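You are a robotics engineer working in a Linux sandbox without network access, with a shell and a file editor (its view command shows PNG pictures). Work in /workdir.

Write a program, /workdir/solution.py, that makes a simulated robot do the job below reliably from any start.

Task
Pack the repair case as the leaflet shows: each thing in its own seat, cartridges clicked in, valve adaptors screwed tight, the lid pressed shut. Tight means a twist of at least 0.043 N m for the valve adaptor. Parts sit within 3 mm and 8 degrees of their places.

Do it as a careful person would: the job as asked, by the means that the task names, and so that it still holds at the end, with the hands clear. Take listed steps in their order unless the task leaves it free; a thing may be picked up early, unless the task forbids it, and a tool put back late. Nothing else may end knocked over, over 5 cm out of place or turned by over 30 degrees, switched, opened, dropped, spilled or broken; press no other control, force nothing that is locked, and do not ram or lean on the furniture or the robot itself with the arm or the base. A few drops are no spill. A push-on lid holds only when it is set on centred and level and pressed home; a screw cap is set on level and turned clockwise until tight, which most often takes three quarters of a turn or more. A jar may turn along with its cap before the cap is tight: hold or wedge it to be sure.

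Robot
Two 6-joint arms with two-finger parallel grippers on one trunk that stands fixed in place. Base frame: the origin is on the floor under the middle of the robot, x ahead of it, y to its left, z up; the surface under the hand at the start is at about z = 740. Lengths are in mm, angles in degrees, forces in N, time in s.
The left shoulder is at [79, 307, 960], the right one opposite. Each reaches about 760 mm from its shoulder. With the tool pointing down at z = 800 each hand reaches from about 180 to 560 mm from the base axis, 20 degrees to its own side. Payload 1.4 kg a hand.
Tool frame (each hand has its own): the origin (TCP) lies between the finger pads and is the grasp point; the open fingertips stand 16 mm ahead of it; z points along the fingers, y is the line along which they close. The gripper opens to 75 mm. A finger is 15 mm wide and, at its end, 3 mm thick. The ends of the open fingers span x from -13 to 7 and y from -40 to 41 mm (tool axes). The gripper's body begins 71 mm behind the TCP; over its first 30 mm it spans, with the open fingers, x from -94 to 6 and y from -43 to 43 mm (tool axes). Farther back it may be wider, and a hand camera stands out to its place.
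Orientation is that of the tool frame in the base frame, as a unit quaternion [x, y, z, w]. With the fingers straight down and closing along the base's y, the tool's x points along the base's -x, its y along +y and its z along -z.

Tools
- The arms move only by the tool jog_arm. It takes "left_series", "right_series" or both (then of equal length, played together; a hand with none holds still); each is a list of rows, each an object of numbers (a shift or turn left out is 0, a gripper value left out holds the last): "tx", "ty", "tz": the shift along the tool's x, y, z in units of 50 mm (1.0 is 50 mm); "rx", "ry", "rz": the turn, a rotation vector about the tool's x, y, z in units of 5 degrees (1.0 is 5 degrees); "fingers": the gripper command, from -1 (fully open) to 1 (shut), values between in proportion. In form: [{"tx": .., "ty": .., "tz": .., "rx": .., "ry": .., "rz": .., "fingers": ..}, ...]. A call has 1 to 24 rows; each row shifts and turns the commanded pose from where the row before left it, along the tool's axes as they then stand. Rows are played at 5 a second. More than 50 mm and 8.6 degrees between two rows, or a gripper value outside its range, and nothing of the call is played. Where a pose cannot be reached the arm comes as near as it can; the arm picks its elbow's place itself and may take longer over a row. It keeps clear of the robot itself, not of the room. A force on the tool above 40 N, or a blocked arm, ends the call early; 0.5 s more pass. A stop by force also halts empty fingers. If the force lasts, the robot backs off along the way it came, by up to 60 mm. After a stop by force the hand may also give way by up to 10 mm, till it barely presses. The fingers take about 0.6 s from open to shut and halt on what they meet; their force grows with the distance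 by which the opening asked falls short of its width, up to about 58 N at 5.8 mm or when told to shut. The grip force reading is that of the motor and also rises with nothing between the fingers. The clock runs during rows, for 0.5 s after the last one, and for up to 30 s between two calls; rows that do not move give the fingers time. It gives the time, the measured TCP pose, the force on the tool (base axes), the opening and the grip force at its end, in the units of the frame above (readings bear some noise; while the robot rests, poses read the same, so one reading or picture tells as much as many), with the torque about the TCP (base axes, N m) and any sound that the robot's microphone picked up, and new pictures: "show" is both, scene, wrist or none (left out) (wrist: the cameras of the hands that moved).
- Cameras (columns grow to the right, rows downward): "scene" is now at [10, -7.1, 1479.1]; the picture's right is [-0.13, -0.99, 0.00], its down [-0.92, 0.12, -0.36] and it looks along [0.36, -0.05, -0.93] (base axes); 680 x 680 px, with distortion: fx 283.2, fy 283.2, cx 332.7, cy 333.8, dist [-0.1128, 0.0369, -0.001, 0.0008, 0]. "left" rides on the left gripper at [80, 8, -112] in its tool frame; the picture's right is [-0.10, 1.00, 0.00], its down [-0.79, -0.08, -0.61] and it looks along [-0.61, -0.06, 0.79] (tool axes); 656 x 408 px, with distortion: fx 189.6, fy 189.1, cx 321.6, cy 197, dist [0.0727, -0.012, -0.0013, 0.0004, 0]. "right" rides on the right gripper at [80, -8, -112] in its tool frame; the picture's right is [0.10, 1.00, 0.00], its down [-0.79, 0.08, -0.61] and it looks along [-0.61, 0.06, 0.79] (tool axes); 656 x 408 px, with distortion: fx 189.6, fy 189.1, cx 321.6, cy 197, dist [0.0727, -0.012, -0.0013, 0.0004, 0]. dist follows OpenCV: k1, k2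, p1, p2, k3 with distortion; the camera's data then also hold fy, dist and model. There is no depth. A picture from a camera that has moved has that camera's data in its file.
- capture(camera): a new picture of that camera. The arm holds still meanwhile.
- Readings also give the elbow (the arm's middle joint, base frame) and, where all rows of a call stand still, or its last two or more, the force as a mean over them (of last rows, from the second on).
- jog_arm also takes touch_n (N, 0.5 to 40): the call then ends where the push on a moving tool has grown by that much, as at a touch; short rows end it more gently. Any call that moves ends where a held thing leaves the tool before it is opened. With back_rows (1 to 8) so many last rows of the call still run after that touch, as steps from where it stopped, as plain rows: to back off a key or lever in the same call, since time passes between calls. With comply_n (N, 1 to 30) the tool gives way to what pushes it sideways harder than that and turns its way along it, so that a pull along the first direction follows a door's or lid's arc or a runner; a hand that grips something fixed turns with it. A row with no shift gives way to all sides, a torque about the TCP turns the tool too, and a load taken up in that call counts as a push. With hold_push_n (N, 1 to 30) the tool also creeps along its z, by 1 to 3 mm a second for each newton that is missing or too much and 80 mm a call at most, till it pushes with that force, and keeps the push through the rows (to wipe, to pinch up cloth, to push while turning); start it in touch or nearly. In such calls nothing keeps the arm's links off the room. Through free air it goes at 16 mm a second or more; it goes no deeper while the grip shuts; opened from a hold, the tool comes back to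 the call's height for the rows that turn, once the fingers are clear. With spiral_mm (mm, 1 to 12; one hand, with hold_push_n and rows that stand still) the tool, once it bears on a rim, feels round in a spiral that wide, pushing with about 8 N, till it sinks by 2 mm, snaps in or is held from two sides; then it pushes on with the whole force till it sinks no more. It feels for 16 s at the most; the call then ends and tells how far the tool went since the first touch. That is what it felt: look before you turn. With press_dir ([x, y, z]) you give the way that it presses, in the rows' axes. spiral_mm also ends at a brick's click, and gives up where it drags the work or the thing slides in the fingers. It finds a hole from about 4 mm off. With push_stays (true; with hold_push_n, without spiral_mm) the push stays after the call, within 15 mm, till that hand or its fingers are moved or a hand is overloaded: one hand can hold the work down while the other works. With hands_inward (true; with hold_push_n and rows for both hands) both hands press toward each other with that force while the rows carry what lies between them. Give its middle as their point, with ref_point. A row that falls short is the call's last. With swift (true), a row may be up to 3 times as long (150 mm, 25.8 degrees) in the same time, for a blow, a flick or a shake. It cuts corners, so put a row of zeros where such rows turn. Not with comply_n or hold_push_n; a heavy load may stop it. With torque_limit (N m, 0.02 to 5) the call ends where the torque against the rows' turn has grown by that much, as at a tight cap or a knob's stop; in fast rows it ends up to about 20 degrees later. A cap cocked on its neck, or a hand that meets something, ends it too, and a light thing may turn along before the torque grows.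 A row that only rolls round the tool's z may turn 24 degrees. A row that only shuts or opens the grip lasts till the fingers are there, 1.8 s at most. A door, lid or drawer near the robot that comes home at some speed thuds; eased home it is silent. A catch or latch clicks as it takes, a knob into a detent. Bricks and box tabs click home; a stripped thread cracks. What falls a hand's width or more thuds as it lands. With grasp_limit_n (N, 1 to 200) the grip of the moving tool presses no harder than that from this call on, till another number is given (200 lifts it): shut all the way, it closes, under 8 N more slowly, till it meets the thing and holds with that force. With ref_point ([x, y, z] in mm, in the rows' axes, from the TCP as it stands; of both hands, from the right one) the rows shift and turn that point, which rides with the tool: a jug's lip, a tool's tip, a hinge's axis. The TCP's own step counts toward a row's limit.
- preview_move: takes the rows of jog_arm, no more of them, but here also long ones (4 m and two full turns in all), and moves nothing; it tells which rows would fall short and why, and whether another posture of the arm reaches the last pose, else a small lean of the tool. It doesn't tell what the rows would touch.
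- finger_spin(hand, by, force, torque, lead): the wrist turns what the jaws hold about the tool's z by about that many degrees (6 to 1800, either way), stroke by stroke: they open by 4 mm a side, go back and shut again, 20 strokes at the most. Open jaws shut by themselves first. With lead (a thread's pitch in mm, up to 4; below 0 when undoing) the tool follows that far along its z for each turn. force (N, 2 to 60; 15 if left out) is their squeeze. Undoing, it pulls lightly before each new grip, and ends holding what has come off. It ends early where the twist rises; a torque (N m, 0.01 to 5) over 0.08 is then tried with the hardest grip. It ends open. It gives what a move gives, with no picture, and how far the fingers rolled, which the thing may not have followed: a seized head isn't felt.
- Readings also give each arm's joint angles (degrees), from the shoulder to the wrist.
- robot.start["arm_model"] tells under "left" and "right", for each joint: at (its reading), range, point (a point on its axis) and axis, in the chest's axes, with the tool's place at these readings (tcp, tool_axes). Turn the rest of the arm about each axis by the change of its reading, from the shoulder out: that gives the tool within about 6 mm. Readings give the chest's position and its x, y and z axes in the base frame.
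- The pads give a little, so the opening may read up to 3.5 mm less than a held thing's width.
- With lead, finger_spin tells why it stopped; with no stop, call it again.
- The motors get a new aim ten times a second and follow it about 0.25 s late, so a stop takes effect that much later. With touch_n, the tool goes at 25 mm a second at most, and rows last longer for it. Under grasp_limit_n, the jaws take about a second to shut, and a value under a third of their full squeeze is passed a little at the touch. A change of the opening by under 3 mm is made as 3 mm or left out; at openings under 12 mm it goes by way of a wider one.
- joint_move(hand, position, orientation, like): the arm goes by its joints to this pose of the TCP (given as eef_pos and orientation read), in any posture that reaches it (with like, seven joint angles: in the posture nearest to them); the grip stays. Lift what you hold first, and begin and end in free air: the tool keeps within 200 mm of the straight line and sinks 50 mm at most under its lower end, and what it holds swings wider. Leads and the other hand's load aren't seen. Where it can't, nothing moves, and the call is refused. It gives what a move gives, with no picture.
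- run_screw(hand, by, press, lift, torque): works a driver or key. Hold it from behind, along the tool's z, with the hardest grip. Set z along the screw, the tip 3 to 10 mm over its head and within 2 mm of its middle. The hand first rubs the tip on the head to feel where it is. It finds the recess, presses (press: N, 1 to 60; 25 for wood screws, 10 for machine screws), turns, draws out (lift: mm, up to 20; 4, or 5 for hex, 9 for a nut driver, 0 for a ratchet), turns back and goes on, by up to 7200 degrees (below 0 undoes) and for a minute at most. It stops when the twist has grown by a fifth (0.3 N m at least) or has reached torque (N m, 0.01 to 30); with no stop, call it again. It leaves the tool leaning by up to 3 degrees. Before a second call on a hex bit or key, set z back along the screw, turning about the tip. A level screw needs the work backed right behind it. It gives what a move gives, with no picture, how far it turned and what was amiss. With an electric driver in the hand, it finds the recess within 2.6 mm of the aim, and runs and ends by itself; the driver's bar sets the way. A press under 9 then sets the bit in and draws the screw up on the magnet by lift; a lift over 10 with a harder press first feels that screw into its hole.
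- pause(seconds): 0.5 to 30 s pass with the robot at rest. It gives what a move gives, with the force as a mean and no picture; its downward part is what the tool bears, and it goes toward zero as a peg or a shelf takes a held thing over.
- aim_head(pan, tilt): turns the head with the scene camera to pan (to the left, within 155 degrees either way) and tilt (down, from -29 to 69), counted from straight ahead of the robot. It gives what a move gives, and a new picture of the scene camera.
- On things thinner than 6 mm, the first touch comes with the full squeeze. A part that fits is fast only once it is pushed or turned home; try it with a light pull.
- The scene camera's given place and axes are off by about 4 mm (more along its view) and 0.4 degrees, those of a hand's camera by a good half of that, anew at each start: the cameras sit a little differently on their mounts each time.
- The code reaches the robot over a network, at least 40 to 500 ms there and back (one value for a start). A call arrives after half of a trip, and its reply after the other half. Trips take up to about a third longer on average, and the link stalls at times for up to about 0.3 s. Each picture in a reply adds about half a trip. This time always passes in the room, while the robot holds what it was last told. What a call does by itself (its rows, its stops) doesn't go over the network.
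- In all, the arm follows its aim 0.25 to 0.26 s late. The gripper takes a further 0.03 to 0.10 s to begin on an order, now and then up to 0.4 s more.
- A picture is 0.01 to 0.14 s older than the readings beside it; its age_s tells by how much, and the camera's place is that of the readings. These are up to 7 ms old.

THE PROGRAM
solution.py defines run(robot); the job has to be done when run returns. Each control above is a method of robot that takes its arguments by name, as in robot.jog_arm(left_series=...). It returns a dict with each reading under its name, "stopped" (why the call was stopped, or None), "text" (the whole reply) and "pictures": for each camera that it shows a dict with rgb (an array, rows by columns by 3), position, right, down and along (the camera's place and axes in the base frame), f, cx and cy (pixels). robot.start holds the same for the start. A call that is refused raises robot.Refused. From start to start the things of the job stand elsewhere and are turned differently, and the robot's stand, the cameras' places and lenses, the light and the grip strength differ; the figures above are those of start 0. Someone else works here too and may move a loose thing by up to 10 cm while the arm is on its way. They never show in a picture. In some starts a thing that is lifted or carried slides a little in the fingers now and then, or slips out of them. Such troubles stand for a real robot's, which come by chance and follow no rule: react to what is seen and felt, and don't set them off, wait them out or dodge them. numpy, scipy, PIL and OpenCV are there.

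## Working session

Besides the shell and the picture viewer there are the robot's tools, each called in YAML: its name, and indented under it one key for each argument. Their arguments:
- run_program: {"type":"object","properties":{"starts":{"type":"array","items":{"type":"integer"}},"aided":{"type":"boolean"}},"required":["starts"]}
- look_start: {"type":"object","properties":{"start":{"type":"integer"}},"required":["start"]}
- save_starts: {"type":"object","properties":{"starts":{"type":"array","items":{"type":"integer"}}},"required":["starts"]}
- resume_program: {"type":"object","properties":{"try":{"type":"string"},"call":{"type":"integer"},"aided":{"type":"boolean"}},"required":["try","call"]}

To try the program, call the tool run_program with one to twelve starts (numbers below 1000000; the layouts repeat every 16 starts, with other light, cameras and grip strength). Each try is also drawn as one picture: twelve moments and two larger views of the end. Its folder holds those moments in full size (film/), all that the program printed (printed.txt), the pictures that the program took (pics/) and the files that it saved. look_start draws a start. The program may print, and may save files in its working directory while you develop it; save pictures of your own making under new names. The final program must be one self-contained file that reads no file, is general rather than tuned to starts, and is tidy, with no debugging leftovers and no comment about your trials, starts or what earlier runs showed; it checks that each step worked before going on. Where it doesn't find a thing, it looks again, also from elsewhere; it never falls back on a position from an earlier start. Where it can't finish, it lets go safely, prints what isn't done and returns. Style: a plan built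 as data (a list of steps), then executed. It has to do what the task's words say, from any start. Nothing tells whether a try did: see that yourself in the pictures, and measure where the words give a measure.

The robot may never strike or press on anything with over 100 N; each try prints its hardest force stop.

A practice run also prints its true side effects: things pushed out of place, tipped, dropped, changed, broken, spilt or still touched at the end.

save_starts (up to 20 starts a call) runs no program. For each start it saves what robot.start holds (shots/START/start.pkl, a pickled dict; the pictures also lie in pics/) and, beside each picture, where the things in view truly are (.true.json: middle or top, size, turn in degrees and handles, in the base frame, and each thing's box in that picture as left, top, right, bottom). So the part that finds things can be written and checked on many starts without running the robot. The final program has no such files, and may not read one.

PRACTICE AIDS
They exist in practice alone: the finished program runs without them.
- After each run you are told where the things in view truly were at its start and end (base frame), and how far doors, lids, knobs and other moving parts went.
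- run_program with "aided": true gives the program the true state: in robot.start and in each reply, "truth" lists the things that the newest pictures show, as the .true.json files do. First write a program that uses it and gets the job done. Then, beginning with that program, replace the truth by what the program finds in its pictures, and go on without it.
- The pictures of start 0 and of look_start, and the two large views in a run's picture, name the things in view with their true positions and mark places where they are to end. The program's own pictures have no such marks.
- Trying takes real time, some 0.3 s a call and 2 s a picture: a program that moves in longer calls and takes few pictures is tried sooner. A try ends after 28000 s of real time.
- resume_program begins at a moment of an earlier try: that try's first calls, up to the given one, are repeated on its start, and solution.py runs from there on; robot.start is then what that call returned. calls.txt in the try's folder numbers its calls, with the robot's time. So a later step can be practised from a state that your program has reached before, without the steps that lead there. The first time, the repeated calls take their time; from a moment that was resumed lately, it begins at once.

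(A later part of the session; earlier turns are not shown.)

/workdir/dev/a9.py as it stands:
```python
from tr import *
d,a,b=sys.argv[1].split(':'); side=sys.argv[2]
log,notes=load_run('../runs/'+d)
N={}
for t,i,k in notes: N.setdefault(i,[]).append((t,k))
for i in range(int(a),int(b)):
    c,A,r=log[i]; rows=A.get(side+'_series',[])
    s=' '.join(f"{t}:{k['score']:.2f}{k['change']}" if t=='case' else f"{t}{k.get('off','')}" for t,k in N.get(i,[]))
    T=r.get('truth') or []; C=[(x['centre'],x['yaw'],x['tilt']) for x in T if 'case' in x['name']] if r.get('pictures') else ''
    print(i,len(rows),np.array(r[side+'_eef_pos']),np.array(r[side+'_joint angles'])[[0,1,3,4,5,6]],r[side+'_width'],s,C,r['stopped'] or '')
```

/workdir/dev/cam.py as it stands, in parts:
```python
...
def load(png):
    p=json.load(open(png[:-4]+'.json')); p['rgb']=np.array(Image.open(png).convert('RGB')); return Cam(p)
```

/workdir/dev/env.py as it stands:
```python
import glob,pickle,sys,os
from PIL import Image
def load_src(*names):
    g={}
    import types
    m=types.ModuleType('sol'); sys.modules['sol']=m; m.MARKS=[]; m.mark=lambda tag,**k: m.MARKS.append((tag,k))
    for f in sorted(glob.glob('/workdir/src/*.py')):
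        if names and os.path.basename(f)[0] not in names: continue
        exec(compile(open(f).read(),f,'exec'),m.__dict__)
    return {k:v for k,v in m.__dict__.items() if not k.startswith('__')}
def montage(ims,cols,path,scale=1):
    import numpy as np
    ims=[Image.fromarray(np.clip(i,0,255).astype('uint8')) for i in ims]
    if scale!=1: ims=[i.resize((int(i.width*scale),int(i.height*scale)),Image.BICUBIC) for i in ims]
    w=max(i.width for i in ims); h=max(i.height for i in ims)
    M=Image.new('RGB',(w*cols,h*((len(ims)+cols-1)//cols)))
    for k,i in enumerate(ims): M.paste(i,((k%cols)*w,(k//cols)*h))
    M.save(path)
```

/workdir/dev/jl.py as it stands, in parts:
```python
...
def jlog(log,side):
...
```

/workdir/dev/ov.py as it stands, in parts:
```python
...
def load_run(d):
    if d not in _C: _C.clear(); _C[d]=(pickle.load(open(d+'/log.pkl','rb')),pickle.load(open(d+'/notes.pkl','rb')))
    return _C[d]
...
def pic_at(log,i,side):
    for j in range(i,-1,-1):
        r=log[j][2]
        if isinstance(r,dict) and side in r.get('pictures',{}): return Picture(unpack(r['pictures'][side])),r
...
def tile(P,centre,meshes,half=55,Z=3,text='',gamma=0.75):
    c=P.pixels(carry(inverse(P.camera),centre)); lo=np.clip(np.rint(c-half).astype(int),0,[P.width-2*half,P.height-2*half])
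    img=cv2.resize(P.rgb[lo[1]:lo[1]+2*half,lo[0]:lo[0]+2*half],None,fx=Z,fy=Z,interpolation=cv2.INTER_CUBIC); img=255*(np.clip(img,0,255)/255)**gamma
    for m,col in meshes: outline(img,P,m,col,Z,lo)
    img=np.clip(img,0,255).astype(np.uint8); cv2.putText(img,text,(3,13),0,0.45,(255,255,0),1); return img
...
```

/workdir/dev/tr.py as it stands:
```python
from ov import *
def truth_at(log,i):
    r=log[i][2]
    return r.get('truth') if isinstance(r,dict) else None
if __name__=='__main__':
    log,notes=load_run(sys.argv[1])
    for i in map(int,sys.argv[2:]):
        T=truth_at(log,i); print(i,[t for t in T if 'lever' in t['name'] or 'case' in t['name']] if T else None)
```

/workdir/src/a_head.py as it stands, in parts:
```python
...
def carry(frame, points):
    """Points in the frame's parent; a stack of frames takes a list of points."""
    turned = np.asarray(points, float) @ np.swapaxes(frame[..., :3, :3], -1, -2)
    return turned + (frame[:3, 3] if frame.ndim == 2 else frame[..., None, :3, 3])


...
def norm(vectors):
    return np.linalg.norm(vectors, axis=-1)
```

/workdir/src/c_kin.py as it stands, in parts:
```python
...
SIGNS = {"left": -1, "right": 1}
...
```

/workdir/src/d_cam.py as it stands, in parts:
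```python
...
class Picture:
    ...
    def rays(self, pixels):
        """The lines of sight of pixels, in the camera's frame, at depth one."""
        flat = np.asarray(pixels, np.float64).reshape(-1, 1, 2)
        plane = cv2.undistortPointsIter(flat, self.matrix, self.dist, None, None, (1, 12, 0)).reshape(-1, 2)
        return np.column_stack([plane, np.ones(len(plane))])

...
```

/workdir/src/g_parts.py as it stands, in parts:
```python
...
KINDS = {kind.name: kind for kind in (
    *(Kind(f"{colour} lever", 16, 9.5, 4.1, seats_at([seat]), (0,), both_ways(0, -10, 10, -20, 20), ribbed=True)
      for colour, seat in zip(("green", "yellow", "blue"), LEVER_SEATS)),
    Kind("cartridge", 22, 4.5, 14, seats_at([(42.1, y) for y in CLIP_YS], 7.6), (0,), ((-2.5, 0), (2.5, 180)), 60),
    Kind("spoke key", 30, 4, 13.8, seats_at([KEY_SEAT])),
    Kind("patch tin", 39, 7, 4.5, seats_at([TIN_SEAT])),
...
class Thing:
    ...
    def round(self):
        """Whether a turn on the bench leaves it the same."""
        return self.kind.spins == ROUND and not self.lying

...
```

```bash
cd /workdir/dev; cat > a12.py <<'EOF'
from jl import *
for d,a,b in [x.split(':') for x in sys.argv[1:]]:
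    log=pickle.load(open('../runs/'+d+'/log.pkl','rb')); notes=pickle.load(open('../runs/'+d+'/notes.pkl','rb')); print('##',d)
    J={s:{x[0]:x for x in jlog(log,s)} for s in SIGNS}; L=[]
    for n,(t,i,k) in enumerate(notes):
        if not int(a)<=i<=int(b): continue
        if t in('closed','sunk'): print(f'{t}{i}',end=' '); L=[]
        if t=='twist':
            _,q,A,q1,r=J[k['side']][i-1]; L.append(abs(A[-2,5]-q1[5]))
            if notes[n+1][0]!='case' or notes[n+2][0]!='twist': print('lag',' '.join('%.2f'%x for x in L),'med %.2f'%np.median(L),'tips %.0f'%k['tips'],'j6',round(q1[5]))
    s=k.get('side',None)
    for s in SIGNS:
        F=[(A[-2,5]-q1[5]) for i,q,A,q1,r in J[s].values() if len(A)>5 and abs(A[-2,5]-A[-1,5])>.3 and abs(q1[5]-q[5])>10 and not any(t=='twist' and j==i+1 for t,j,_ in notes)]
        F=np.array(F); print(s,'free',[(round(np.median(F[F*w>0]),2),round(np.std(F[F*w>0]),2),(F*w>0).sum()) for w in(1,-1) if (F*w>0).any()])
EOF
python3 a12.py 019_start0:580:990 019_start2:640:1310 019_start2:1370:1740 019_start4:840:1130 019_start5:670:1160 2>&1 | sed 's/np.float64//g;s/np.int64//g'
```

```text
## 019_start0
sunk584 lag 0.72 1.11 1.07 1.04 1.35 1.41 1.61 med 1.11 tips 18 j6 108
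closed608 lag 1.21 1.13 0.96 0.97 1.01 1.06 1.35 1.22 med 1.10 tips 14 j6 109
closed635 lag 1.03 0.89 0.90 1.08 1.16 1.19 1.17 1.33 med 1.12 tips 14 j6 107
closed662 lag 0.80 0.86 1.21 1.01 0.93 1.10 1.35 1.27 med 1.06 tips 14 j6 108
closed689 lag 0.62 0.84 0.85 0.99 1.26 1.08 1.14 1.38 med 1.04 tips 14 j6 107
closed716 lag 0.91 0.74 0.89 0.78 0.94 1.00 0.81 0.74 med 0.85 tips 9 j6 107
closed743 lag 0.54 0.60 0.70 0.74 0.95 0.61 0.59 0.64 med 0.63 tips 9 j6 105
closed771 lag 0.34 0.34 0.69 0.74 0.88 0.85 0.39 0.52 med 0.60 tips 10 j6 103
closed799 lag 0.38 0.55 0.39 0.57 0.44 0.43 0.51 0.91 med 0.47 tips 8 j6 101
closed827 lag 0.49 0.39 0.55 0.54 0.46 1.03 1.39 med 0.54 tips 6 j6 97
closed859 lag 0.96 0.81 1.54 med 0.96 tips 6 j6 -19
closed909 lag 1.11 1.20 1.44 1.38 med 1.29 tips 17 j6 111
closed929 lag 1.26 1.17 1.18 1.12 1.18 1.34 0.97 1.27 med 1.18 tips 18 j6 111
closed957 lag 1.12 1.34 1.06 1.04 1.23 1.04 0.95 1.35 med 1.09 tips 16 j6 111
closed982 left free [((1.18), (0.59), (24)), ((-0.72), (0.48), (22))]
right free [((0.86), (0.92), (58)), ((-0.92), (0.85), (46))]
## 019_start2
sunk643 lag 1.04 0.95 0.89 0.96 0.92 1.16 0.82 med 0.95 tips 16 j6 99
closed667 lag 0.78 1.01 0.74 0.86 1.02 0.71 0.93 0.88 med 0.87 tips 15 j6 99
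closed693 lag 1.05 1.27 1.10 0.90 1.02 1.13 1.51 1.26 med 1.11 tips 14 j6 98
closed719 lag 0.91 1.06 0.88 0.82 0.95 0.85 0.73 0.99 med 0.90 tips 16 j6 100
closed745 lag 0.83 0.64 0.62 0.84 0.98 0.77 1.34 0.63 med 0.80 tips 15 j6 99
closed772 lag 0.73 1.07 0.77 0.78 0.93 1.10 0.72 1.13 med 0.86 tips 15 j6 99
closed800 lag 0.99 1.01 1.03 0.89 0.87 1.01 1.08 1.16 med 1.01 tips 16 j6 99
closed826 lag 1.06 1.02 1.11 0.93 1.41 1.30 1.13 1.06 med 1.08 tips 14 j6 99
closed853 lag 0.99 1.01 0.98 1.11 0.97 1.06 0.84 0.93 med 0.98 tips 13 j6 100
closed880 lag 0.89 1.10 0.73 0.88 0.89 1.25 1.92 1.61 med 1.00 tips 15 j6 99
closed909 lag 2.34 1.87 1.64 1.83 2.11 2.06 1.86 1.67 med 1.86 tips 15 j6 98
closed936 lag 2.15 1.87 2.28 1.87 2.20 1.07 2.00 1.36 med 1.94 tips 15 j6 101
closed968 lag 1.75 1.33 1.50 1.39 1.57 1.36 1.69 1.52 med 1.51 tips 13 j6 100
closed995 lag 1.31 1.42 1.66 1.33 1.56 1.30 1.59 1.22 med 1.38 tips 12 j6 100
closed1024 lag 1.49 1.49 1.68 1.29 1.58 1.29 1.46 1.14 med 1.48 tips 11 j6 99
closed1051 lag 1.42 1.56 1.50 1.25 1.66 1.43 1.71 1.42 med 1.47 tips 15 j6 100
closed1078 lag 1.26 1.21 1.62 1.12 1.38 1.45 1.57 1.20 med 1.32 tips 11 j6 101
closed1107 lag 1.68 1.28 1.52 1.27 1.40 1.22 1.38 1.23 med 1.33 tips 10 j6 100
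closed1135 lag 1.28 1.13 1.51 1.02 1.33 1.00 1.00 0.91 med 1.08 tips 12 j6 101
closed1163 lag 1.35 1.25 1.35 1.26 1.39 1.27 1.27 1.71 med 1.31 tips 15 j6 99
closed1193 lag 1.09 1.50 1.54 1.40 1.60 1.53 1.48 1.63 med 1.52 tips 14 j6 99
closed1221 lag 1.39 1.10 1.56 0.93 3.64 med 1.39 tips 12 j6 26
closed1247 lag 1.25 1.44 1.41 1.44 1.22 1.45 1.12 1.45 med 1.42 tips 7 j6 104
closed1274 lag 1.02 1.17 1.34 1.26 1.25 1.14 0.81 0.87 med 1.16 tips 12 j6 103
closed1301 lag 1.00 1.33 1.22 1.14 med 1.18 tips 15 j6 2
left free [((0.97), (1.03), (17)), ((-0.91), (1.17), (18))]
right free [((2.2), (2.23), (82)), ((-0.76), (1.05), (36))]
## 019_start2
sunk1370 lag 1.02 0.93 1.11 0.85 0.84 1.04 0.70 med 0.93 tips 15 j6 109
closed1394 lag 1.00 0.90 1.03 0.81 1.02 1.01 0.69 1.03 med 1.01 tips 15 j6 108
closed1420 lag 1.41 1.04 1.05 1.07 1.10 1.05 1.23 1.03 med 1.06 tips 15 j6 107
closed1447 lag 1.22 1.17 0.97 1.20 1.17 1.13 1.14 1.28 med 1.17 tips 16 j6 107
closed1473 lag 1.29 1.05 1.26 1.20 1.13 1.45 1.45 1.65 med 1.28 tips 17 j6 108
closed1500 lag 1.43 1.24 1.22 1.16 1.21 1.14 1.14 1.31 med 1.22 tips 16 j6 110
closed1534 lag 1.40 1.33 1.51 1.30 1.28 1.61 1.38 1.63 med 1.39 tips 18 j6 108
closed1561 lag 1.55 1.65 1.48 1.30 1.57 1.48 1.70 1.46 med 1.52 tips 17 j6 108
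closed1595 lag 1.40 1.50 1.61 1.55 1.25 1.45 1.36 1.26 med 1.43 tips 16 j6 107
closed1629 lag 1.65 1.54 1.59 1.27 1.52 1.51 1.89 1.55 med 1.55 tips 16 j6 106
closed1663 closed1680 lag 0.97 1.39 1.49 1.25 1.32 1.06 1.57 1.32 med 1.32 tips 9 j6 105
closed1707 lag 1.39 1.28 1.37 1.64 1.38 0.55 med 1.38 tips 12 j6 60
closed1735 left free [((0.97), (1.03), (17)), ((-0.91), (1.17), (18))]
right free [((2.2), (2.23), (82)), ((-0.76), (1.05), (36))]
## 019_start4
sunk850 lag 0.77 0.66 0.72 0.93 0.98 0.75 0.60 med 0.75 tips 17 j6 -104
closed875 lag 0.65 0.87 0.84 0.88 0.76 1.06 1.01 0.99 med 0.87 tips 16 j6 -103
closed903 lag 0.82 1.19 1.13 1.06 1.31 1.20 1.54 1.46 med 1.19 tips 16 j6 -103
closed934 lag 1.44 1.22 1.13 1.12 0.99 1.38 1.37 1.46 med 1.30 tips 16 j6 -104
closed961 lag 1.11 1.40 1.15 1.04 1.16 1.19 1.45 1.38 med 1.18 tips 15 j6 -104
closed995 lag 1.10 1.30 1.11 1.05 1.17 1.06 1.48 1.32 med 1.14 tips 16 j6 -102
closed1029 lag 1.26 1.26 1.37 1.19 1.22 1.46 1.67 1.39 med 1.31 tips 18 j6 -100
closed1063 lag 1.24 1.56 1.31 1.48 1.52 1.45 1.53 1.48 med 1.48 tips 19 j6 -99
closed1097 lag 1.59 1.56 1.37 1.32 1.51 1.63 1.35 med 1.51 tips 21 j6 -95
closed1129 left free [((0.81), (0.97), (31)), ((-1.0), (0.98), (55))]
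right free [((0.81), (0.64), (44)), ((-1.35), (0.78), (47))]
## 019_start5
sunk672 lag 0.63 0.82 0.94 1.11 1.07 1.25 1.09 med 1.07 tips 15 j6 104
closed696 closed711 lag 1.18 1.02 1.23 0.98 1.20 1.16 1.23 1.28 med 1.19 tips 15 j6 107
closed737 lag 1.12 1.16 1.09 1.19 1.23 1.28 1.65 1.37 med 1.21 tips 13 j6 106
closed764 lag 1.62 1.33 1.22 1.36 1.38 1.40 1.36 1.68 med 1.37 tips 13 j6 107
closed791 lag 1.36 1.20 1.18 1.13 1.36 1.15 1.48 1.34 med 1.27 tips 13 j6 107
closed818 lag 1.45 1.21 1.14 1.20 1.29 1.24 1.21 1.32 med 1.23 tips 14 j6 106
closed847 lag 1.22 1.08 1.07 1.18 1.25 1.22 1.27 1.20 med 1.21 tips 14 j6 106
closed875 lag 1.34 1.10 1.17 1.10 1.17 1.32 1.30 1.25 med 1.21 tips 12 j6 104
closed903 lag 1.09 1.20 1.11 1.24 1.37 1.31 1.18 1.44 med 1.22 tips 14 j6 101
closed931 lag 1.15 1.11 1.00 1.19 1.22 1.86 1.56 1.74 med 1.21 tips 11 j6 97
closed959 lag 1.37 1.21 1.18 1.18 med 1.19 tips 12 j6 7
closed983 sunk1014 lag 1.00 1.06 0.92 1.10 0.95 0.71 1.26 med 1.00 tips 16 j6 103
closed1040 lag 1.16 0.95 1.04 1.05 1.10 0.93 1.07 1.09 med 1.06 tips 11 j6 102
closed1067 lag 1.27 1.03 0.86 0.99 1.20 1.05 0.94 1.38 med 1.04 tips 18 j6 101
closed1100 lag 0.86 0.98 1.11 1.08 1.10 1.07 1.03 1.36 med 1.08 tips 14 j6 100
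closed1134 lag 1.15 1.09 1.23 1.14 0.98 1.09 1.09 med 1.09 tips 15 j6 97
left free [((1.02), (0.9), (18)), ((-0.82), (1.03), (14))]
right free [((2.15), (1.08), (35)), ((-0.92), (0.65), (48))]
```

```bash
cd /workdir/dev; python3 show.py ../runs/019_start2 "lid" -v | cut -c1-2600; python3 show.py ../runs/019_start5 "lid" -v | cut -c1-2000;  python3 a9.py 019_start0:1219:1252 right | cut -c1-170
```

```text
begin1826 kind=press on lid | plan1826 kind=lid cost=8.1 side=right direct tilt=23 | thing1830 0.86 [1.0 -9.1 -4.5 -.0 .0 -1.4] | touch1833 rise=.2 side=right elbow=56 lean=23 finely | thing1834 0.82 [-.1 -4.7 -2.8 -.0 -.0 -.2] | shut1837 opening=13.7 off=-.6 -.0 tips=42 | load1840 0.81 [.3 -4.9 -1.0 -1.1 -.4 -.6] | case1843 0.78 [-.7 3.9 .7 .1 .4 -.5] | case1845 0.76 [.0 -1.9 -.5 .3 .1 .2] | held1845 -0.24/0.32@-6 | over1845 gap=8.1 change=.0 1.1 .0 -3.4 -1.7 .5 lean=1.1 | case1854 0.76 [-.1 -.4 -.1 -.2 .1 .1] | held1854 -0.18/0.35@-7 | over1854 gap=6.0 change=.0 1.0 .0 -1.4 -.3 -.2 lean=.9 | case1863 0.76 [.2 .0 -.0 -.2 .0 -.0] | held1863 -0.22/0.33@-6 | over1863 gap=5.6 change=.0 1.0 .0 -1.4 -.1 -.2 lean=.9 | case1872 0.76 [-.0 -.4 -.1 .0 .0 .1] | held1872 -0.23/0.33@-7 | over1872 gap=4.8 change=.0 .9 .0 -1.1 -.1 -.1 lean=.8 | case1881 0.75 [-.2 .1 -.0 .0 .0 -.0] | held1881 -0.25/0.32@-6 | over1881 gap=4.4 change=.0 .8 .0 -1.2 .2 -.1 lean=.7 | case1890 0.75 [-.1 .1 .0 -.0 .0 -.0] | held1890 -0.20/0.33@-7 | over1890 gap=4.0 change=.0 .8 .0 -1.0 .4 -.1 lean=.6 | case1899 0.75 [.2 .3 -.1 .1 -.0 -.1] | held1899 -0.23/0.32@-7 | over1899 gap=4.1 change=.0 .7 .0 -1.0 .1 -.1 lean=.6 | case1908 0.74 [.1 .4 .0 -.0 -.0 -.0] | held1908 -0.22/0.35@-7 | over1908 gap=3.6 change=.0 .7 .0 -.8 .3 -.1 lean=.6 | case1917 0.74 [.1 .8 .4 .0 .0 -.1] | held1917 -0.22/0.35@-7 | over1917 gap=3.0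 change=.0 .7 .0 -.9 .9 -.1 lean=.5 | case1926 0.75 [-.1 -.4 -.0 .0 .0 .1] | held1926 -0.23/0.32@-7 | over1926 gap=3.7 change=.0 .6 .0 -.7 -.6 -.1 lean=.5 | trouble1934 why=the lid cannot be brought over its seat | follow1944 score=.9 change=-3.1 -1.0 .0 -.0 .1 -.6 | plan1967 kind=lid cost=14.4 side=right direct tilt=15.0 | thing1971 0.88 [2.9 -8.9 -4.3 -.0 .0 -.8] | touch1974 rise=1.0 side=right elbow=51 lean=14.9 finely | thing1975 0.83 [-.2 -2.3 -2.5 -.0 -.0 -.1] | shut1978 opening=13.7 off=-.7 .2 tips=40 | load1981 0.82 [.1 -2.9 -1.2 -.9 -.1 -.3] | case1984 0.78 [3.1 1.9 .2 .1 .0 .6] | case1986 0.77 [.2 -1.3 -.2 .1 .0 -.0] | held1986 0.42 | over1986 gap=7.3 change=.0 1.0 .0 -2.3 -1.3 .2 lean=.5 | case1995 0.76 [-.2 -.7 .3 -.1 .1 .1] | held1995 0.39/0.42@1 | over1995 gap=6.1 change=.0 1.0 .0 -.2 -.5 .2 lean=.4 | case2000 0.74 [.4 .2 -.4 .0 -.1 -.1] | sunk2000 elbow=54 lean=12.8 gap=-10.5 off=1.4 .1 -8.1 -.4 -.6 .0 | held2000 0.13/0.29@1 | case2012 0.78 [-.1 .3 .1 .1 -.0 .0] | held2012 0.00/0.27@2 | over2012 gap=-.2 change=.0 .3 .0 1.9 -.3 .0 lean=.5 rough | case2016 0.78 [.2 -.4 -.2 .0 -.1 .0] | held2016 -0.04/0.29@2 | over2016 gap=1.4 change=.0 .4 .0 -.0 -.1 .1 lean=.3 rough | case2

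begin1286 kind=press on lid | plan1286 kind=lid cost=24 side=right direct tilt=45 | thing1290 0.78 [1.6 -1.3 -5.2 -.0 -.0 -1.9] | touch1293 rise=2.4 side=right elbow=81 lean=45 finely | thing1294 0.75 [.8 -4.0 -1.3 -.0 -.0 -.1] | shut1303 opening=13.8 off=-1.4 -1.5 tips=41 | load1306 0.77 [-.6 .8 .8 .6 -.4 .0] | case1310 0.69 [.4 1.6 .9 .1 .7 -.3] | case1312 0.57 [-1.9 -.9 -.4 .2 .0 .3] | held1312 0.37 | over1312 gap=-3.4 change=.0 .4 .0 -1.1 -6.4 -.5 lean=.6 rough | case1322 0.54 [2.0 .3 -.3 -.1 -.1 -.2] | held1322 0.36 | over1322 gap=.9 change=.0 .2 .0 -1.8 .4 .1 lean=.6 rough | case1332 0.55 [-.8 .1 .3 .0 .1 .0] | held1332 0.28 | over1332 gap=-.5 change=.0 .2 .0 -2.1 -2.1 .1 lean=.4 rough | case1338 0.57 [.5 .1 .0 .1 .0 -.1] | held1338 0.28 | over1338 gap=-.2 change=.0 .1 .0 .3 .3 .1 lean=.4 rough | case1348 0.58 [-.7 -.2 -.2 -.1 -.1 .1] | held1348 0.29 | over1348 gap=4.0 change=.0 .7 .0 -.3 -1.3 -.2 lean=.2 | case1357 0.58 [.8 .3 -.1 .1 -.1 -.0] | held1357 0.27 | over1357 gap=4.8 change=.0 .7 .0 -1.1 -.7 -.2 lean=.2 | case1366 0.58 [-.2 .1 -.2 -.1 .1 .0] | held1366 0.25 | over1366 gap=6.5 change=.0 .9 .0 -2.6 -1.0 -.2 lean=.1 | case1375 0.58 [-.2 -.4 .2 .0 -.0 -.0] | held1375 0.29 | over1375 gap=2.7 change=.0 .5 .0 -1.0 -1.2 -.1 lean=.3 | case1384 0.55 [-.1 .6 .1 .0 .0 .0] | held1384 0.23 | over1384 gap=3.5 change=.0 .6 .0 -3.3 -1.4 -.2 lean=.3 | case1393 0.58 [-.0 -.7 -.0 -.1 -.1 -.1] | held1393 0.31 | over1393 gap=3.3 change=.0 .5 .0 -.8 -1.1 -.1 lean=.4 | trouble1401 why=the lid cannot be brought over its seat | follow1412 score=.9 change=-.9 -5.0 .0 .0 -.0 .8 | plan1412 kind=lid cost=30 side=right direct tilt=45 | thing1416 0.79 [-2.1 -.7 -5.0 -.0 -.0 -.6] | touch1419 rise=2.2 side=right elbow=81 lean=45 finely | thing1420 0.71 [2.3 -1.9 -1.5 -.0 -.0 -.0] | shut1429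 opening=13.8 off=-1.2 -1.9 tips=41 | load1432 0.76 [-.4 .2 .8 .2 -.8 -.0] | case1436 0.70 [1.0 5.2 1.1 .5 .4 -.7] | case1438 0.58 [-.1 -.2 .1 .1 .1 .1] | held1438 0.28 | over1438 gap=.8 change=.0
1219 1 [ 482.2 -272.   818.1] [-2.2 38.3 91.1 47.2 89.8 83.3] 26.7 case:0.87[-0.2  0.3 -0.4  0.2  0.1 -0. ] packed[-0.9  0.1  0.5] state begin pull [([533.0, -180.0, 751.
1220 1 [ 482.1 -272.   818.1] [-2.2 38.3 91.  47.2 89.8 83.3] 74.7   
1221 24 [ 515.5 -507.4  838.7] [-19.1  58.2  50.3  67.5  91.7 -71.3] 74.7   
1222 8 [ 530.9 -536.3  843.6] [-21.3  61.1  44.   70.6  91.7 -94.8] 74.7   
1223 1 [ 530.9 -536.3  843.6] [-21.3  61.1  44.1  70.6  91.7 -94.8] 74.7 find thing [([533.0, -180.0, 751.0], -87.0, 0)] 
1224 11 [ 536.8 -541.2  817.9] [-21.6  61.9  48.6  63.6  91.7 -95.6] 74.7   
1225 1 [ 536.9 -541.2  817.9] [-21.6  61.9  48.6  63.7  91.7 -95.6] 74.7 thing pin [([533.0, -180.0, 751.0], -87.0, 0)] 
1226 8 [ 534.4 -544.   822.2] [-22.   61.8  47.6  64.9  91.8 -95.7] 74.7   
1227 1 [ 535.2 -543.8  822.9] [-21.9  61.9  47.3  65.1  91.8 -95.8] 74.7 thing pin [([533.0, -180.0, 751.0], -87.0, 0)] 
1228 2 [ 519.8 -545.2  823.8] [-21.9  61.9  47.4  68.4  94.3 -95.7] 74.7   
1229 7 [ 512.2 -542.9  801.6] [-22.   64.3  47.7  68.4  94.3 -95.8] 74.7   
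1230 7 [ 514.6 -543.1  799.7] [-21.9  65.4  45.9  69.1  94.3 -95.7] 74.7   
1231 1 [ 522.5 -545.6  810.5] [-21.8  65.1  44.3  69.2  94.3 -95.7] 74.7   
1232 1 [ 521.2 -545.   810.1] [-21.8  65.2  44.2  69.7  94.3 -95.7] 74.7 rest[ 3.5 -0.5 -7.9] [([533.0, -180.0, 751.0], -87.0, 0)] 
1233 24 [ 459.8 -439.2  796.4] [-12.5  44.1  86.7  50.4  91.9 -86.3] 74.7   
1234 12 [ 450.3 -426.3  797.8] [-10.7  41.1  91.8  47.7  92.6 -84.8] 74.7   
1235 1 [ 450.8 -427.3  798.3] [-10.7  41.1  91.7  47.7  92.9 -84.8] 74.7 pulled[ -3.2   6.  -19. ] [([533.0, -180.0, 751.0], -87.0, 0)] 
1236 14 [ 450.5 -428.3  842.2] [-10.8  36.6  88.6  54.9  93.1 -84.8] 74.7   
1237 22 [ 165.4 -527.  1013.3] [-61.6   0.7  95.8  78.9  91.8 -13. ] 74.7   
1238 0 [ 165.5 -527.  1013.1] [-61.6   0.7  95.8  78.9  91.8 -13. ] 74.7 find find find find find find find find find find find find find find plan [([533.0, -180.0, 751.
1239 1 [ 165.8 -527.1 1013.2] [-61.5   0.8  95.8  78.9  91.8 -13. ] 45.0   
1240 24 [ 606.3 -593.5  850.6] [-19.4  80.   13.7  55.6 135.5  48.8] 45.0 trouble  
1241 1 [ 606.3 -593.3  841.4] [-19.4  80.8  14.2  54.8 135.5  48.8] 54.0   
1242 17 [ 593.3 -590.4  867.6] [-19.4  72.6  24.5  54.2 136.1  48.9] 54.0   
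1243 8 [ 574.1 -584.5  822. ] [-19.5  75.9  26.3  56.2 136.   48.7] 54.0   stopped in row 1 (right hand): the force on the tool passed its limit at 40 N (the readings are
1244 0 [ 571.3 -583.7  815.6] [-19.5  76.3  26.8  56.3 136.1  48.7] 54.0   
1245 21 [ 546.7 -579.   810.8] [-19.5  77.5  25.1  63.7 137.6  48.7] 54.0 trouble  stopped in row 4 (right hand): the force on the tool passed its limit at 40 N (the read
1246 1 [ 552.6 -580.8  813.8] [-19.5  76.6  26.5  61.2 137.6  48.7] 63.0   
1247 17 [ 536.6 -576.5  805.5] [-19.5  77.2  26.9  64.8 138.1  48.7] 63.0   stopped in row 6 (right hand): the force on the tool passed its limit at 40 N (the readings ar
1248 15 [ 522.3 -573.3  816.6] [-19.5  76.1  26.7  69.6 138.8  48.7] 63.0   stopped in row 7 (right hand): the force on the tool passed its limit at 40 N (the readings ar
1249 0 [ 526.3 -575.3  814.4] [-19.5  77.   25.5  68.9 139.   48.7] 63.0   
1250 21 [ 504.2 -567.2  802.2] [-19.3  78.5  26.   74.  139.7  48.2] 62.7 trouble  stopped in row 4 (right hand): the force on the tool passed its limit at 40 N (the read
1251 1 [ 508.2 -569.5  813. ] [-19.3  77.   26.6  73.1 140.   48.3] 72.0   
```

```bash
cd /workdir/dev; python3 show.py ../runs/019_start4 "bring" | sed 's/thing[0-9]* /t /g; s/touch[0-9]* //g; s/side=//g; s/kind=//g; s/opening=/o/g' | cut -c1-5200; python3 show.py ../runs/019_start4 "pot" | cut -c1-1200;  python3 show.py ../runs/019_start2 "yellow" | cut -c1-1700
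```

```text
begin55 bring the case near | goal55 change=206 126 -.0 place=470 150 | plan55 lamp cell cost=9.6 left tilt=.0 | t 0.92 [-4.3 7.0 -1.0 -.0 -.0 -.0] | rise=1.4 left elbow=104 lean=.7 | t 0.77 [-1.2 -1.5 -1.6 -.0 -.0 -.0] | shut66 o10.9 off=-.2 1.8 tips=.3 | plan74 chalk cost=10.3 left tilt=.0 | t 0.83 [-2.4 3.5 3.4 .0 .0 -.0] | rise=.4 left elbow=77 lean=.2 | t 0.79 [-.1 -.5 .1 .0 .0 -.0] | shut82 o10.9 off=-.6 .2 tips=.1 | plan89 inflator head cost=11.1 left tilt=.0 | t 0.88 [-4.4 4.1 -3.3 -.0 .0 -.0] | rise=1.6 left elbow=83 lean=.3 | t 0.71 [-2.8 -2.2 -3.5 -.0 .0 -.0] | shut98 o19.3 off=.2 .3 tips=.2 | plan106 spoke key cost=11.9 left tilt=.0 | t 0.77 [-3.2 4.5 2.7 .0 -.0 .0] | rise=-.1 left elbow=51 lean=.4 | t 0.68 [1.6 1.1 3.4 -.0 .0 .0] | shut116 o28 off=-1.0 -.4 tips=.2 | plan124 patch tin cost=12.1 left tilt=.0 | t 0.74 [-2.7 4.9 -2.0 -.0 .0 -.0] | rise=-.5 left elbow=90 lean=.1 | t 0.77 [-1.2 -.8 -2.4 -.0 .0 -.0] | shut133 o38 off=.6 -1.9 tips=.2 | plan140 brake pad cost=25 left tilt=23 | t 0.91 [-2.9 5.5 .4 .0 -.0 .0] | rise=-1.6 left elbow=90 lean=23 | t 0.75 [-2.9 -.5 .4 -.0 -.0 .2] | shut154 o10.0 off=.3 .4 tips=.3 | plan161 blue lever cost=45 right tilt=53 | t 0.77 [-.6 5.0 3.1 .0 -.0 1.1] | rise=-2.8 right elbow=31 lean=53 | t 0.62 [-4.2 5.9 -1.3 .0 -.0 3.4] | shut172 o15.0 off=-21 -.8 tips=.6 | plan181 brake pad cost=15.6 left tilt=23 | t 0.84 [-2.3 5.2 -4.4 .0 -.0 -4.2] | rise=.4 left elbow=53 lean=22 | t 0.75 [-3.0 .1 .5 -.0 -.0 .1] | shut191 o10.0 off=.9 -1.8 tips=.2 | pull198 yellow lever cost=1.1 left tilt=.0 way=-100 -84 elbow=65 | t 0.90 [-1.0 4.8 2.7 .0 .0 -2.3] | t 0.89 [-.1 1.8 .3 .0 .0 .1] | pin203 rise=-.9 joints=3.8 59 65 55 90 -85 | t 0.92 [-.3 .5 2.3 .0 .0 .2] | pin205 rise=-1.0 joints=3.7 60 66 55 90 -86 | rest208 off=1.4 -.8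 4.3 left yellow lever score=1.0 | pulled211 off=-10.3 2.9 -7.6 left yellow lever score=1.0 | pull215 yellow lever cost=19.0 right tilt=56 way=-100 -84 elbow=35 | t 0.85 [-1.5 5.7 2.0 -.0 -.0 .3] | t 0.86 [-2.3 1.0 1.9 -.0 -.0 .3] | pin221 rise=-2.5 joints=52 85 29 9.1 82 -95 | t 0.87 [-.7 .7 -1.0 -.0 -.0 -.1] | pin223 rise=.8 joints=53 84 31 8.0 82 -95 | rest226 off=3.3 1.6 1.2 right yellow lever score=1.0 | pulled229 off=2.9 -7.6 -11.0 right yellow lever score=1.0 | pull233 yellow lever cost=13.9 right tilt=44 way=-100 -84 elbow=41 | t 0.87 [1.0 3.3 -.8 -.0 -.0 .1] | t 0.86 [-2.4 1.7 -.9 -.0 -.0 .4] | pin239 rise=.1 joints=53 77 39 21 83 -96 | t 0.87 [-.1 .4 -.7 -.0 -.0 -.0] | pin241 rise=.8 joints=54 77 38 20 83 -96 | rest246 off=2.1 2.4 2.5 right yellow lever score=1.0 | pulled249 off=4.8 -1.3 1.8 right yellow lever score=1.0 | plan253 yellow lever cost=27 right tilt=30 | t 0.81 [-1.8 1.6 2.6 -.0 -.0 -1.8] | rise=-1.4 right elbow=54 lean=30 | t 0.76 [-1.1 -1.2 1.4 -.0 -.0 .4] | shut266 o15.1 off=-.2 .6 tips=-.1 | trouble275 why=things stay in the way | follow279 score=.9 change=-2.0 -4.1 -.0 .0 -.0 .3 | goal279 change=223 128 -.0 place=470 165 | closed289 o1.9 off=-.1 -1.0 -.2 | closed310 o1.9 off=.3 -1.4 2.8 | case312 0.47 [-4.4 -6.5 10.8 2.8 .3 -4.9] | 

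begin1752 kind=stand in glue pot | pull1752 kind=glue pot cost=21 side=left tilt=60 way=-130 .0 elbow=32 | thing1756 0.90 [.7 5.9 -.0 .0 -.0 -.0] | thing1758 0.86 [7.3 1.7 -.5 .0 -.0 -.0] | pin1758 rise=.2 joints=-4.0 83 37 2.5 99 95 | thing1760 0.86 [2.0 .9 .5 .0 -.0 .0] | pin1760 rise=-1.4 joints=-4.3 87 32 5.6 98 95 | rest1771 off=30 2.0 60 side=left kind=glue pot score=1.0 | pulled1774 off=12.8 1.7 34 side=left kind=glue pot score=1.0 | pull1777 kind=glue pot cost=24 side=left tilt=68 way=-130 .0 elbow=29 | thing1781 0.89 [1.1 6.4 -.4 .0 -.0 -.0] | thing1783 0.82 [6.0 4.2 -.7 .0 -.0 -.0] | pin1783 rise=-1.3 joints=-3.9 87 36 -8.3 100 94 | thing1785 0.79 [6.0 3.0 -2.3 .0 .0 -.0] | pin1785 rise=2.0 joints=-3.9 89 31 -5.7 99 94 | rest1796 off=4.0 -1.1 21 side=left kind=glue pot score=1.0 | pulled1799 off=-15.4 -5.6 -7.4 side=left kind=glue pot score=1.0 | pull1802 kind=glue pot cost=23 side=left tilt=68 way=-130 .0 elbow=39 | thing1806 0.84 [2.4 8.5 1.0 -.0 -.0 6.0] | thing1808 0.71 [8.9 .4 2.3 .0 -.0 -4.3] | pin1808 rise=-3.3 joints=-4.0 86 41 -12.0 99 94 | thing1810 0.66 [10.3 3.8 -1.7 .0 -.0 -3.8] | pin1810 rise=.7 joints=-4.0 89 33 -7.8 99 94 | rest1821 off=-5.2 .0 6.5 side=le

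begin112 kind=lay in yellow lever | pull112 kind=yellow lever cost=26 side=left tilt=64 way=-90 .0 elbow=40 | thing116 0.87 [-14.0 .9 -.2 .0 -.0 1.6] | thing118 0.84 [-.1 1.0 -.1 .0 -.0 .1] | pin118 rise=-.0 joints=8.2 75 58 -16.2 102 96 | thing120 0.81 [.0 .2 -.4 .0 -.0 -.0] | pin120 rise=.4 joints=8.2 76 57 -16.5 102 96 | rest123 off=4.6 .8 1.9 side=left kind=yellow lever score=1.0 | pulled126 off=3.6 5.1 1.3 side=left kind=yellow lever score=1.0 | pull130 kind=yellow lever cost=17.5 side=left tilt=36 way=-100 84 elbow=35 | plan130 kind=glue pot cost=19.5 side=left tilt=45 | thing134 0.84 [-8.3 -.1 -3.2 .0 -.0 -.0] | touch137 rise=.5 side=left elbow=55 lean=45 | thing138 0.66 [2.5 -.5 -.8 .0 -.0 .0] | shut139 opening=18.7 off=-.8 .7 tips=.2 | thing151 0.87 [-9.8 .7 -.4 .0 -.0 1.1] | thing153 0.88 [.2 2.0 -.2 .0 -.0 .2] | pin153 rise=-.2 joints=4.7 72 45 27 96 98 | thing155 0.89 [.1 .7 -.3 .0 -.0 .1] | pin155 rise=.3 joints=4.7 72 45 27 96 97 | rest158 off=6.1 -.1 3.2 side=left kind=yellow lever score=1.0 | pulled161 off=4.3 -2.8 2.0 side=left kind=yellow lever score=1.0 | plan164 kind=yellow lever cost=19.3 side=left tilt=30 | thing168 0.68 [19.2 42 -31 .0 -.0 1.1] | plan168 kind=yellow lever cost=19.9 side=left tilt=30 | thing171 0.77 [-34 -43 3.2 .0 .1 -179] | plan171 kind=yellow lever cost=10.2 side=left direct tilt=23 | thing174 0.83 [6.1 6.9 -1.1 -.0 -.1 180] | plan174 kind=yellow lever cost=18.1 side=left tilt=23 | thing177 0.82 [.3 .8 -.0 -.0 .0 .0] | touch180 rise=.3 side=left elbow=47 lean=22 | thing181 0.83 [-.7 -.6 -.1 .0 .0 .1] | shut182 opening=14.8 off=-.1 -2.8 tips=-.1 | plan189 kind=yellow lever cost=4.3 side=left direct tilt=.0 | thing193 0.84 [.3 -.3 -
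```

```bash
cd /workdir/dev; cat > p1.py <<'EOF'
from tr import *
for d in sys.argv[1:]:
    log,notes=load_run('../runs/'+d); print('##',d); out=[]
    for n,(t,i,k) in enumerate(notes):
        if t=='pull': print('pull',k['kind'],'tilt %.0f'%k['tilt'],k['way'],end=' ')
        if t in('rest','pulled'):
            T=truth_at(log,i) or []; c=carry(k['found'],KINDS[k['kind']].centre); key=k['kind'].split()[-1]
            S=sorted([x for x in T if key in x['name']],key=lambda x:norm(np.array(x['centre'])-c))
            print(t,i,k['off'].round(),'est',c[:2].round(),'true',(S[0]['centre'],S[0]['yaw'],S[0]['tilt']) if S else None,end='\n' if t=='pulled' else ' ')
            if t=='rest':
                P,r=pic_at(log,i,k['side']); P.camera=k['camera']; out.append(tile(P,c,[],100,2,f"{t}{i}"))
    montage(out[:8],4,f'/workdir/v/p_{d}.png')
EOF
python3 p1.py 019_start0 019_start2 019_start4 | cut -c1-260
```

```text
## 019_start0
pull lid tilt 0 [-65.  112.6] rest 1232 [ 3. -1. -8.] est [ 610. -627.] true None pulled 1235 [ -3.   6. -19.] est [ 545. -514.] true None
## 019_start2
pull yellow lever tilt 64 [-90.   0.] rest 123 [5. 1. 2.] est [779. 214.] true ([786.0, 196.0, 746.0], -132.0, 0) pulled 126 [4. 5. 1.] est [689. 214.] true ([697.0, 205.0, 746.0], -132.0, 0)
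pull yellow lever tilt 36 [-99.6  83.6] rest 158 [ 6. -0.  3.] est [693. 222.] true ([703.0, 204.0, 746.0], -132.0, 0) pulled 161 [ 4. -3.  2.] est [594. 306.] true ([614.0, 282.0, 746.0], -131.0, 0)
## 019_start4
pull yellow lever tilt 0 [-99.6 -83.6] rest 208 [ 1. -1.  4.] est [586. 309.] true ([582.0, 312.0, 746.0], -77.0, 0) pulled 211 [-10.   3.  -8.] est [487. 226.] true ([516.0, 258.0, 746.0], -77.0, 0)
pull yellow lever tilt 56 [-99.6 -83.6] rest 226 [3. 2. 1.] est [520. 254.] true ([517.0, 260.0, 746.0], -77.0, 0) pulled 229 [  3.  -8. -11.] est [420. 170.] true ([483.0, 226.0, 746.0], -77.0, 0)
pull yellow lever tilt 44 [-99.6 -83.6] rest 246 [2. 2. 2.] est [487. 223.] true ([486.0, 229.0, 746.0], -77.0, 0) pulled 249 [ 5. -1.  2.] est [388. 139.] true ([396.0, 144.0, 746.0], -76.0, 0)
pull glue pot tilt 60 [-130.    0.] rest 1771 [30.  2. 60.] est [804. 326.] true ([809.0, 332.0, 755.0], -108.0, 0) pulled 1774 [13.  2. 34.] est [674. 326.] true ([809.0, 332.0, 755.0], -108.0, 0)
pull glue pot tilt 68 [-130.    0.] rest 1796 [ 4. -1. 21.] est [825. 333.] true ([819.0, 334.0, 755.0], -110.0, 0) pulled 1799 [-15.  -6.  -7.] est [695. 333.] true ([802.0, 333.0, 750.0], -78.0, 90)
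pull glue pot tilt 68 [-130.    0.] rest 1821 [-5.  0.  7.] est [825. 333.] true ([825.0, 337.0, 750.0], -76.0, 90) pulled 1824 [-20.  -7. -11.] est [695. 333.] true ([828.0, 338.0, 750.0], -76.0, 90)
pull lid tilt 0 [-25.   43.3] rest 1842 [3. 0. 9.] est [ 647. -407.] true None pulled 1844 [  5. -12.  10.] est [ 622. -364.] true None
pull lid tilt 0 [-25.   43.3] rest 1861 [2. 1. 9.] est [ 644. -403.] true None pulled 1863 [ 6. -9.  9.] est [ 619. -360.] true None
pull lid tilt 0 [-25.   43.3] rest 1878 [2. 1. 9.] est [ 640. -395.] true None pulled 1880 [  5. -13.  10.] est [ 615. -352.] true None
pull lid tilt 0 [-22.6 128. ] rest 1896 [2. 0. 9.] est [ 637. -390.] true None pulled 1899 [  4. -15.   9.] est [ 614. -262.] true None
pull lid tilt 0 [-50.   0.] rest 1929 [2. 0. 8.] est [ 620. -332.] true None pulled 1931 [13.  2.  9.] est [ 570. -332.] true None
pull lid tilt 0 [-50.   0.] rest 1944 [ 3. -1.  9.] est [ 615. -331.] true None pulled 1946 [14.  1.  8.] est [ 565. -331.] true None
pull lid tilt 0 [-50.   0.] rest 1959 [ 3. -0.  8.] est [ 610. -332.] true None pulled 1961 [12.  2.  8.] est [ 560. -332.] true None
pull lid tilt 0 [-50.   0.] rest 1974 [ 4. -0.  8.] est [ 606. -331.] true None pulled 1976 [14.  1.  8.] est [ 556. -331.] true None
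pull lid tilt 0 [-47.  -17.1] rest 1990 [4. 1. 9.] est [ 602. -326.] true None pulled 1992 [14.  6. 10.] est [ 555. -343.] true None
pull lid tilt 0 [-38.3 -32.1] rest 2007 [ 2. -1.  8.] est [ 596. -332.] true None pulled 2009 [ 9. 10.  8.] est [ 557. -364.] true None
pull lid tilt 0 [-38.3 -32.1] rest 2022 [3. 0. 8.] est [ 592. -334.] true None pulled 2024 [10. 10.  8.] est [ 553. -366.] true None
pull lid tilt 0 [-25.   43.3] rest 2038 [4. 2. 9.] est [ 588. -337.] true None pulled 2040 [ 10. -10.   9.] est [ 563. -293.] true None
pull lid tilt 0 [-25.   43.3] rest 2058 [ 2.  1. 10.] est [ 585. -331.] true None pulled 2060 [ 5. -2. 10.] est [ 560. -287.] true None
pull lid tilt 0 [-38.3 -32.1] pull cartridge tilt 32 [-15.6  88.6] rest 2083 [-5. -4. 16.] est [ 409. -225.] true ([407.0, -224.0, 751.0], 160.0, 13) pulled 2086 [-19.   7.   1.] est [ 394. -136.] true ([398.0, -214.0, 751.0], 162.0, 30)
pull cartridge tilt 32 [15.6 88.6] rest 2109 [-4. -7. 13.] est [ 399. -219.] true ([403.0, -201.0, 751.0], 162.0, 98) pulled 2112 [-21.   1.  -1.] est [ 414. -131.] true ([411.0, -127.0, 751.0], 129.0, 90)
pull lid tilt 0 [-38.3 -32.1] rest 2126 [ 3.  1. 10.] est [ 578. -324.] true None pulled 2128 [-3.  3. -4.] est [ 540. -357.] true None
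pull lid tilt 0 [-84.6 -30.8] rest 2142 [ 3. -1. 10.] est [ 574. -328.] true None pulled 2145 [-6.  6. -1.] est [ 490. -359.] true None
pull lid tilt 0 [-84.6 -30.8] rest 2159 [ 4. -1. 11.] est [ 572. -328.] true None pulled 2162 [-1.  6.  2.] est [ 487. -359.] true None
pull lid tilt 0 [-84.6 -30.8] rest 2176 [ 3.  1. 11.] est [ 569. -329.] true None pulled 2179 [-9. 11. -2.] est [ 485. -360.] true None
pull lid tilt 0 [-84.6 -30.8] rest 2193 [ 4. -0. 11.] est [ 567. -329.] true None pulled 2196 [-4.  8.  2.] est [ 482. -360.] true None
pull lid tilt 0 [-84.6 -30.8] rest 2210 [ 6.  2. 15.] est [ 564. -330.] true None pulled 2213 [-0. 10.  5.] est [ 479. -360.] true None
pull lid tilt 0 [-84.6 -30.8] rest 2227 [ 7. -1. 16.] est [ 562. -330.] true None pulled 2230 [2. 7. 9.] est [ 478. -361.] true None
pull cartridge tilt 52 [-15.6  88.6] 
```

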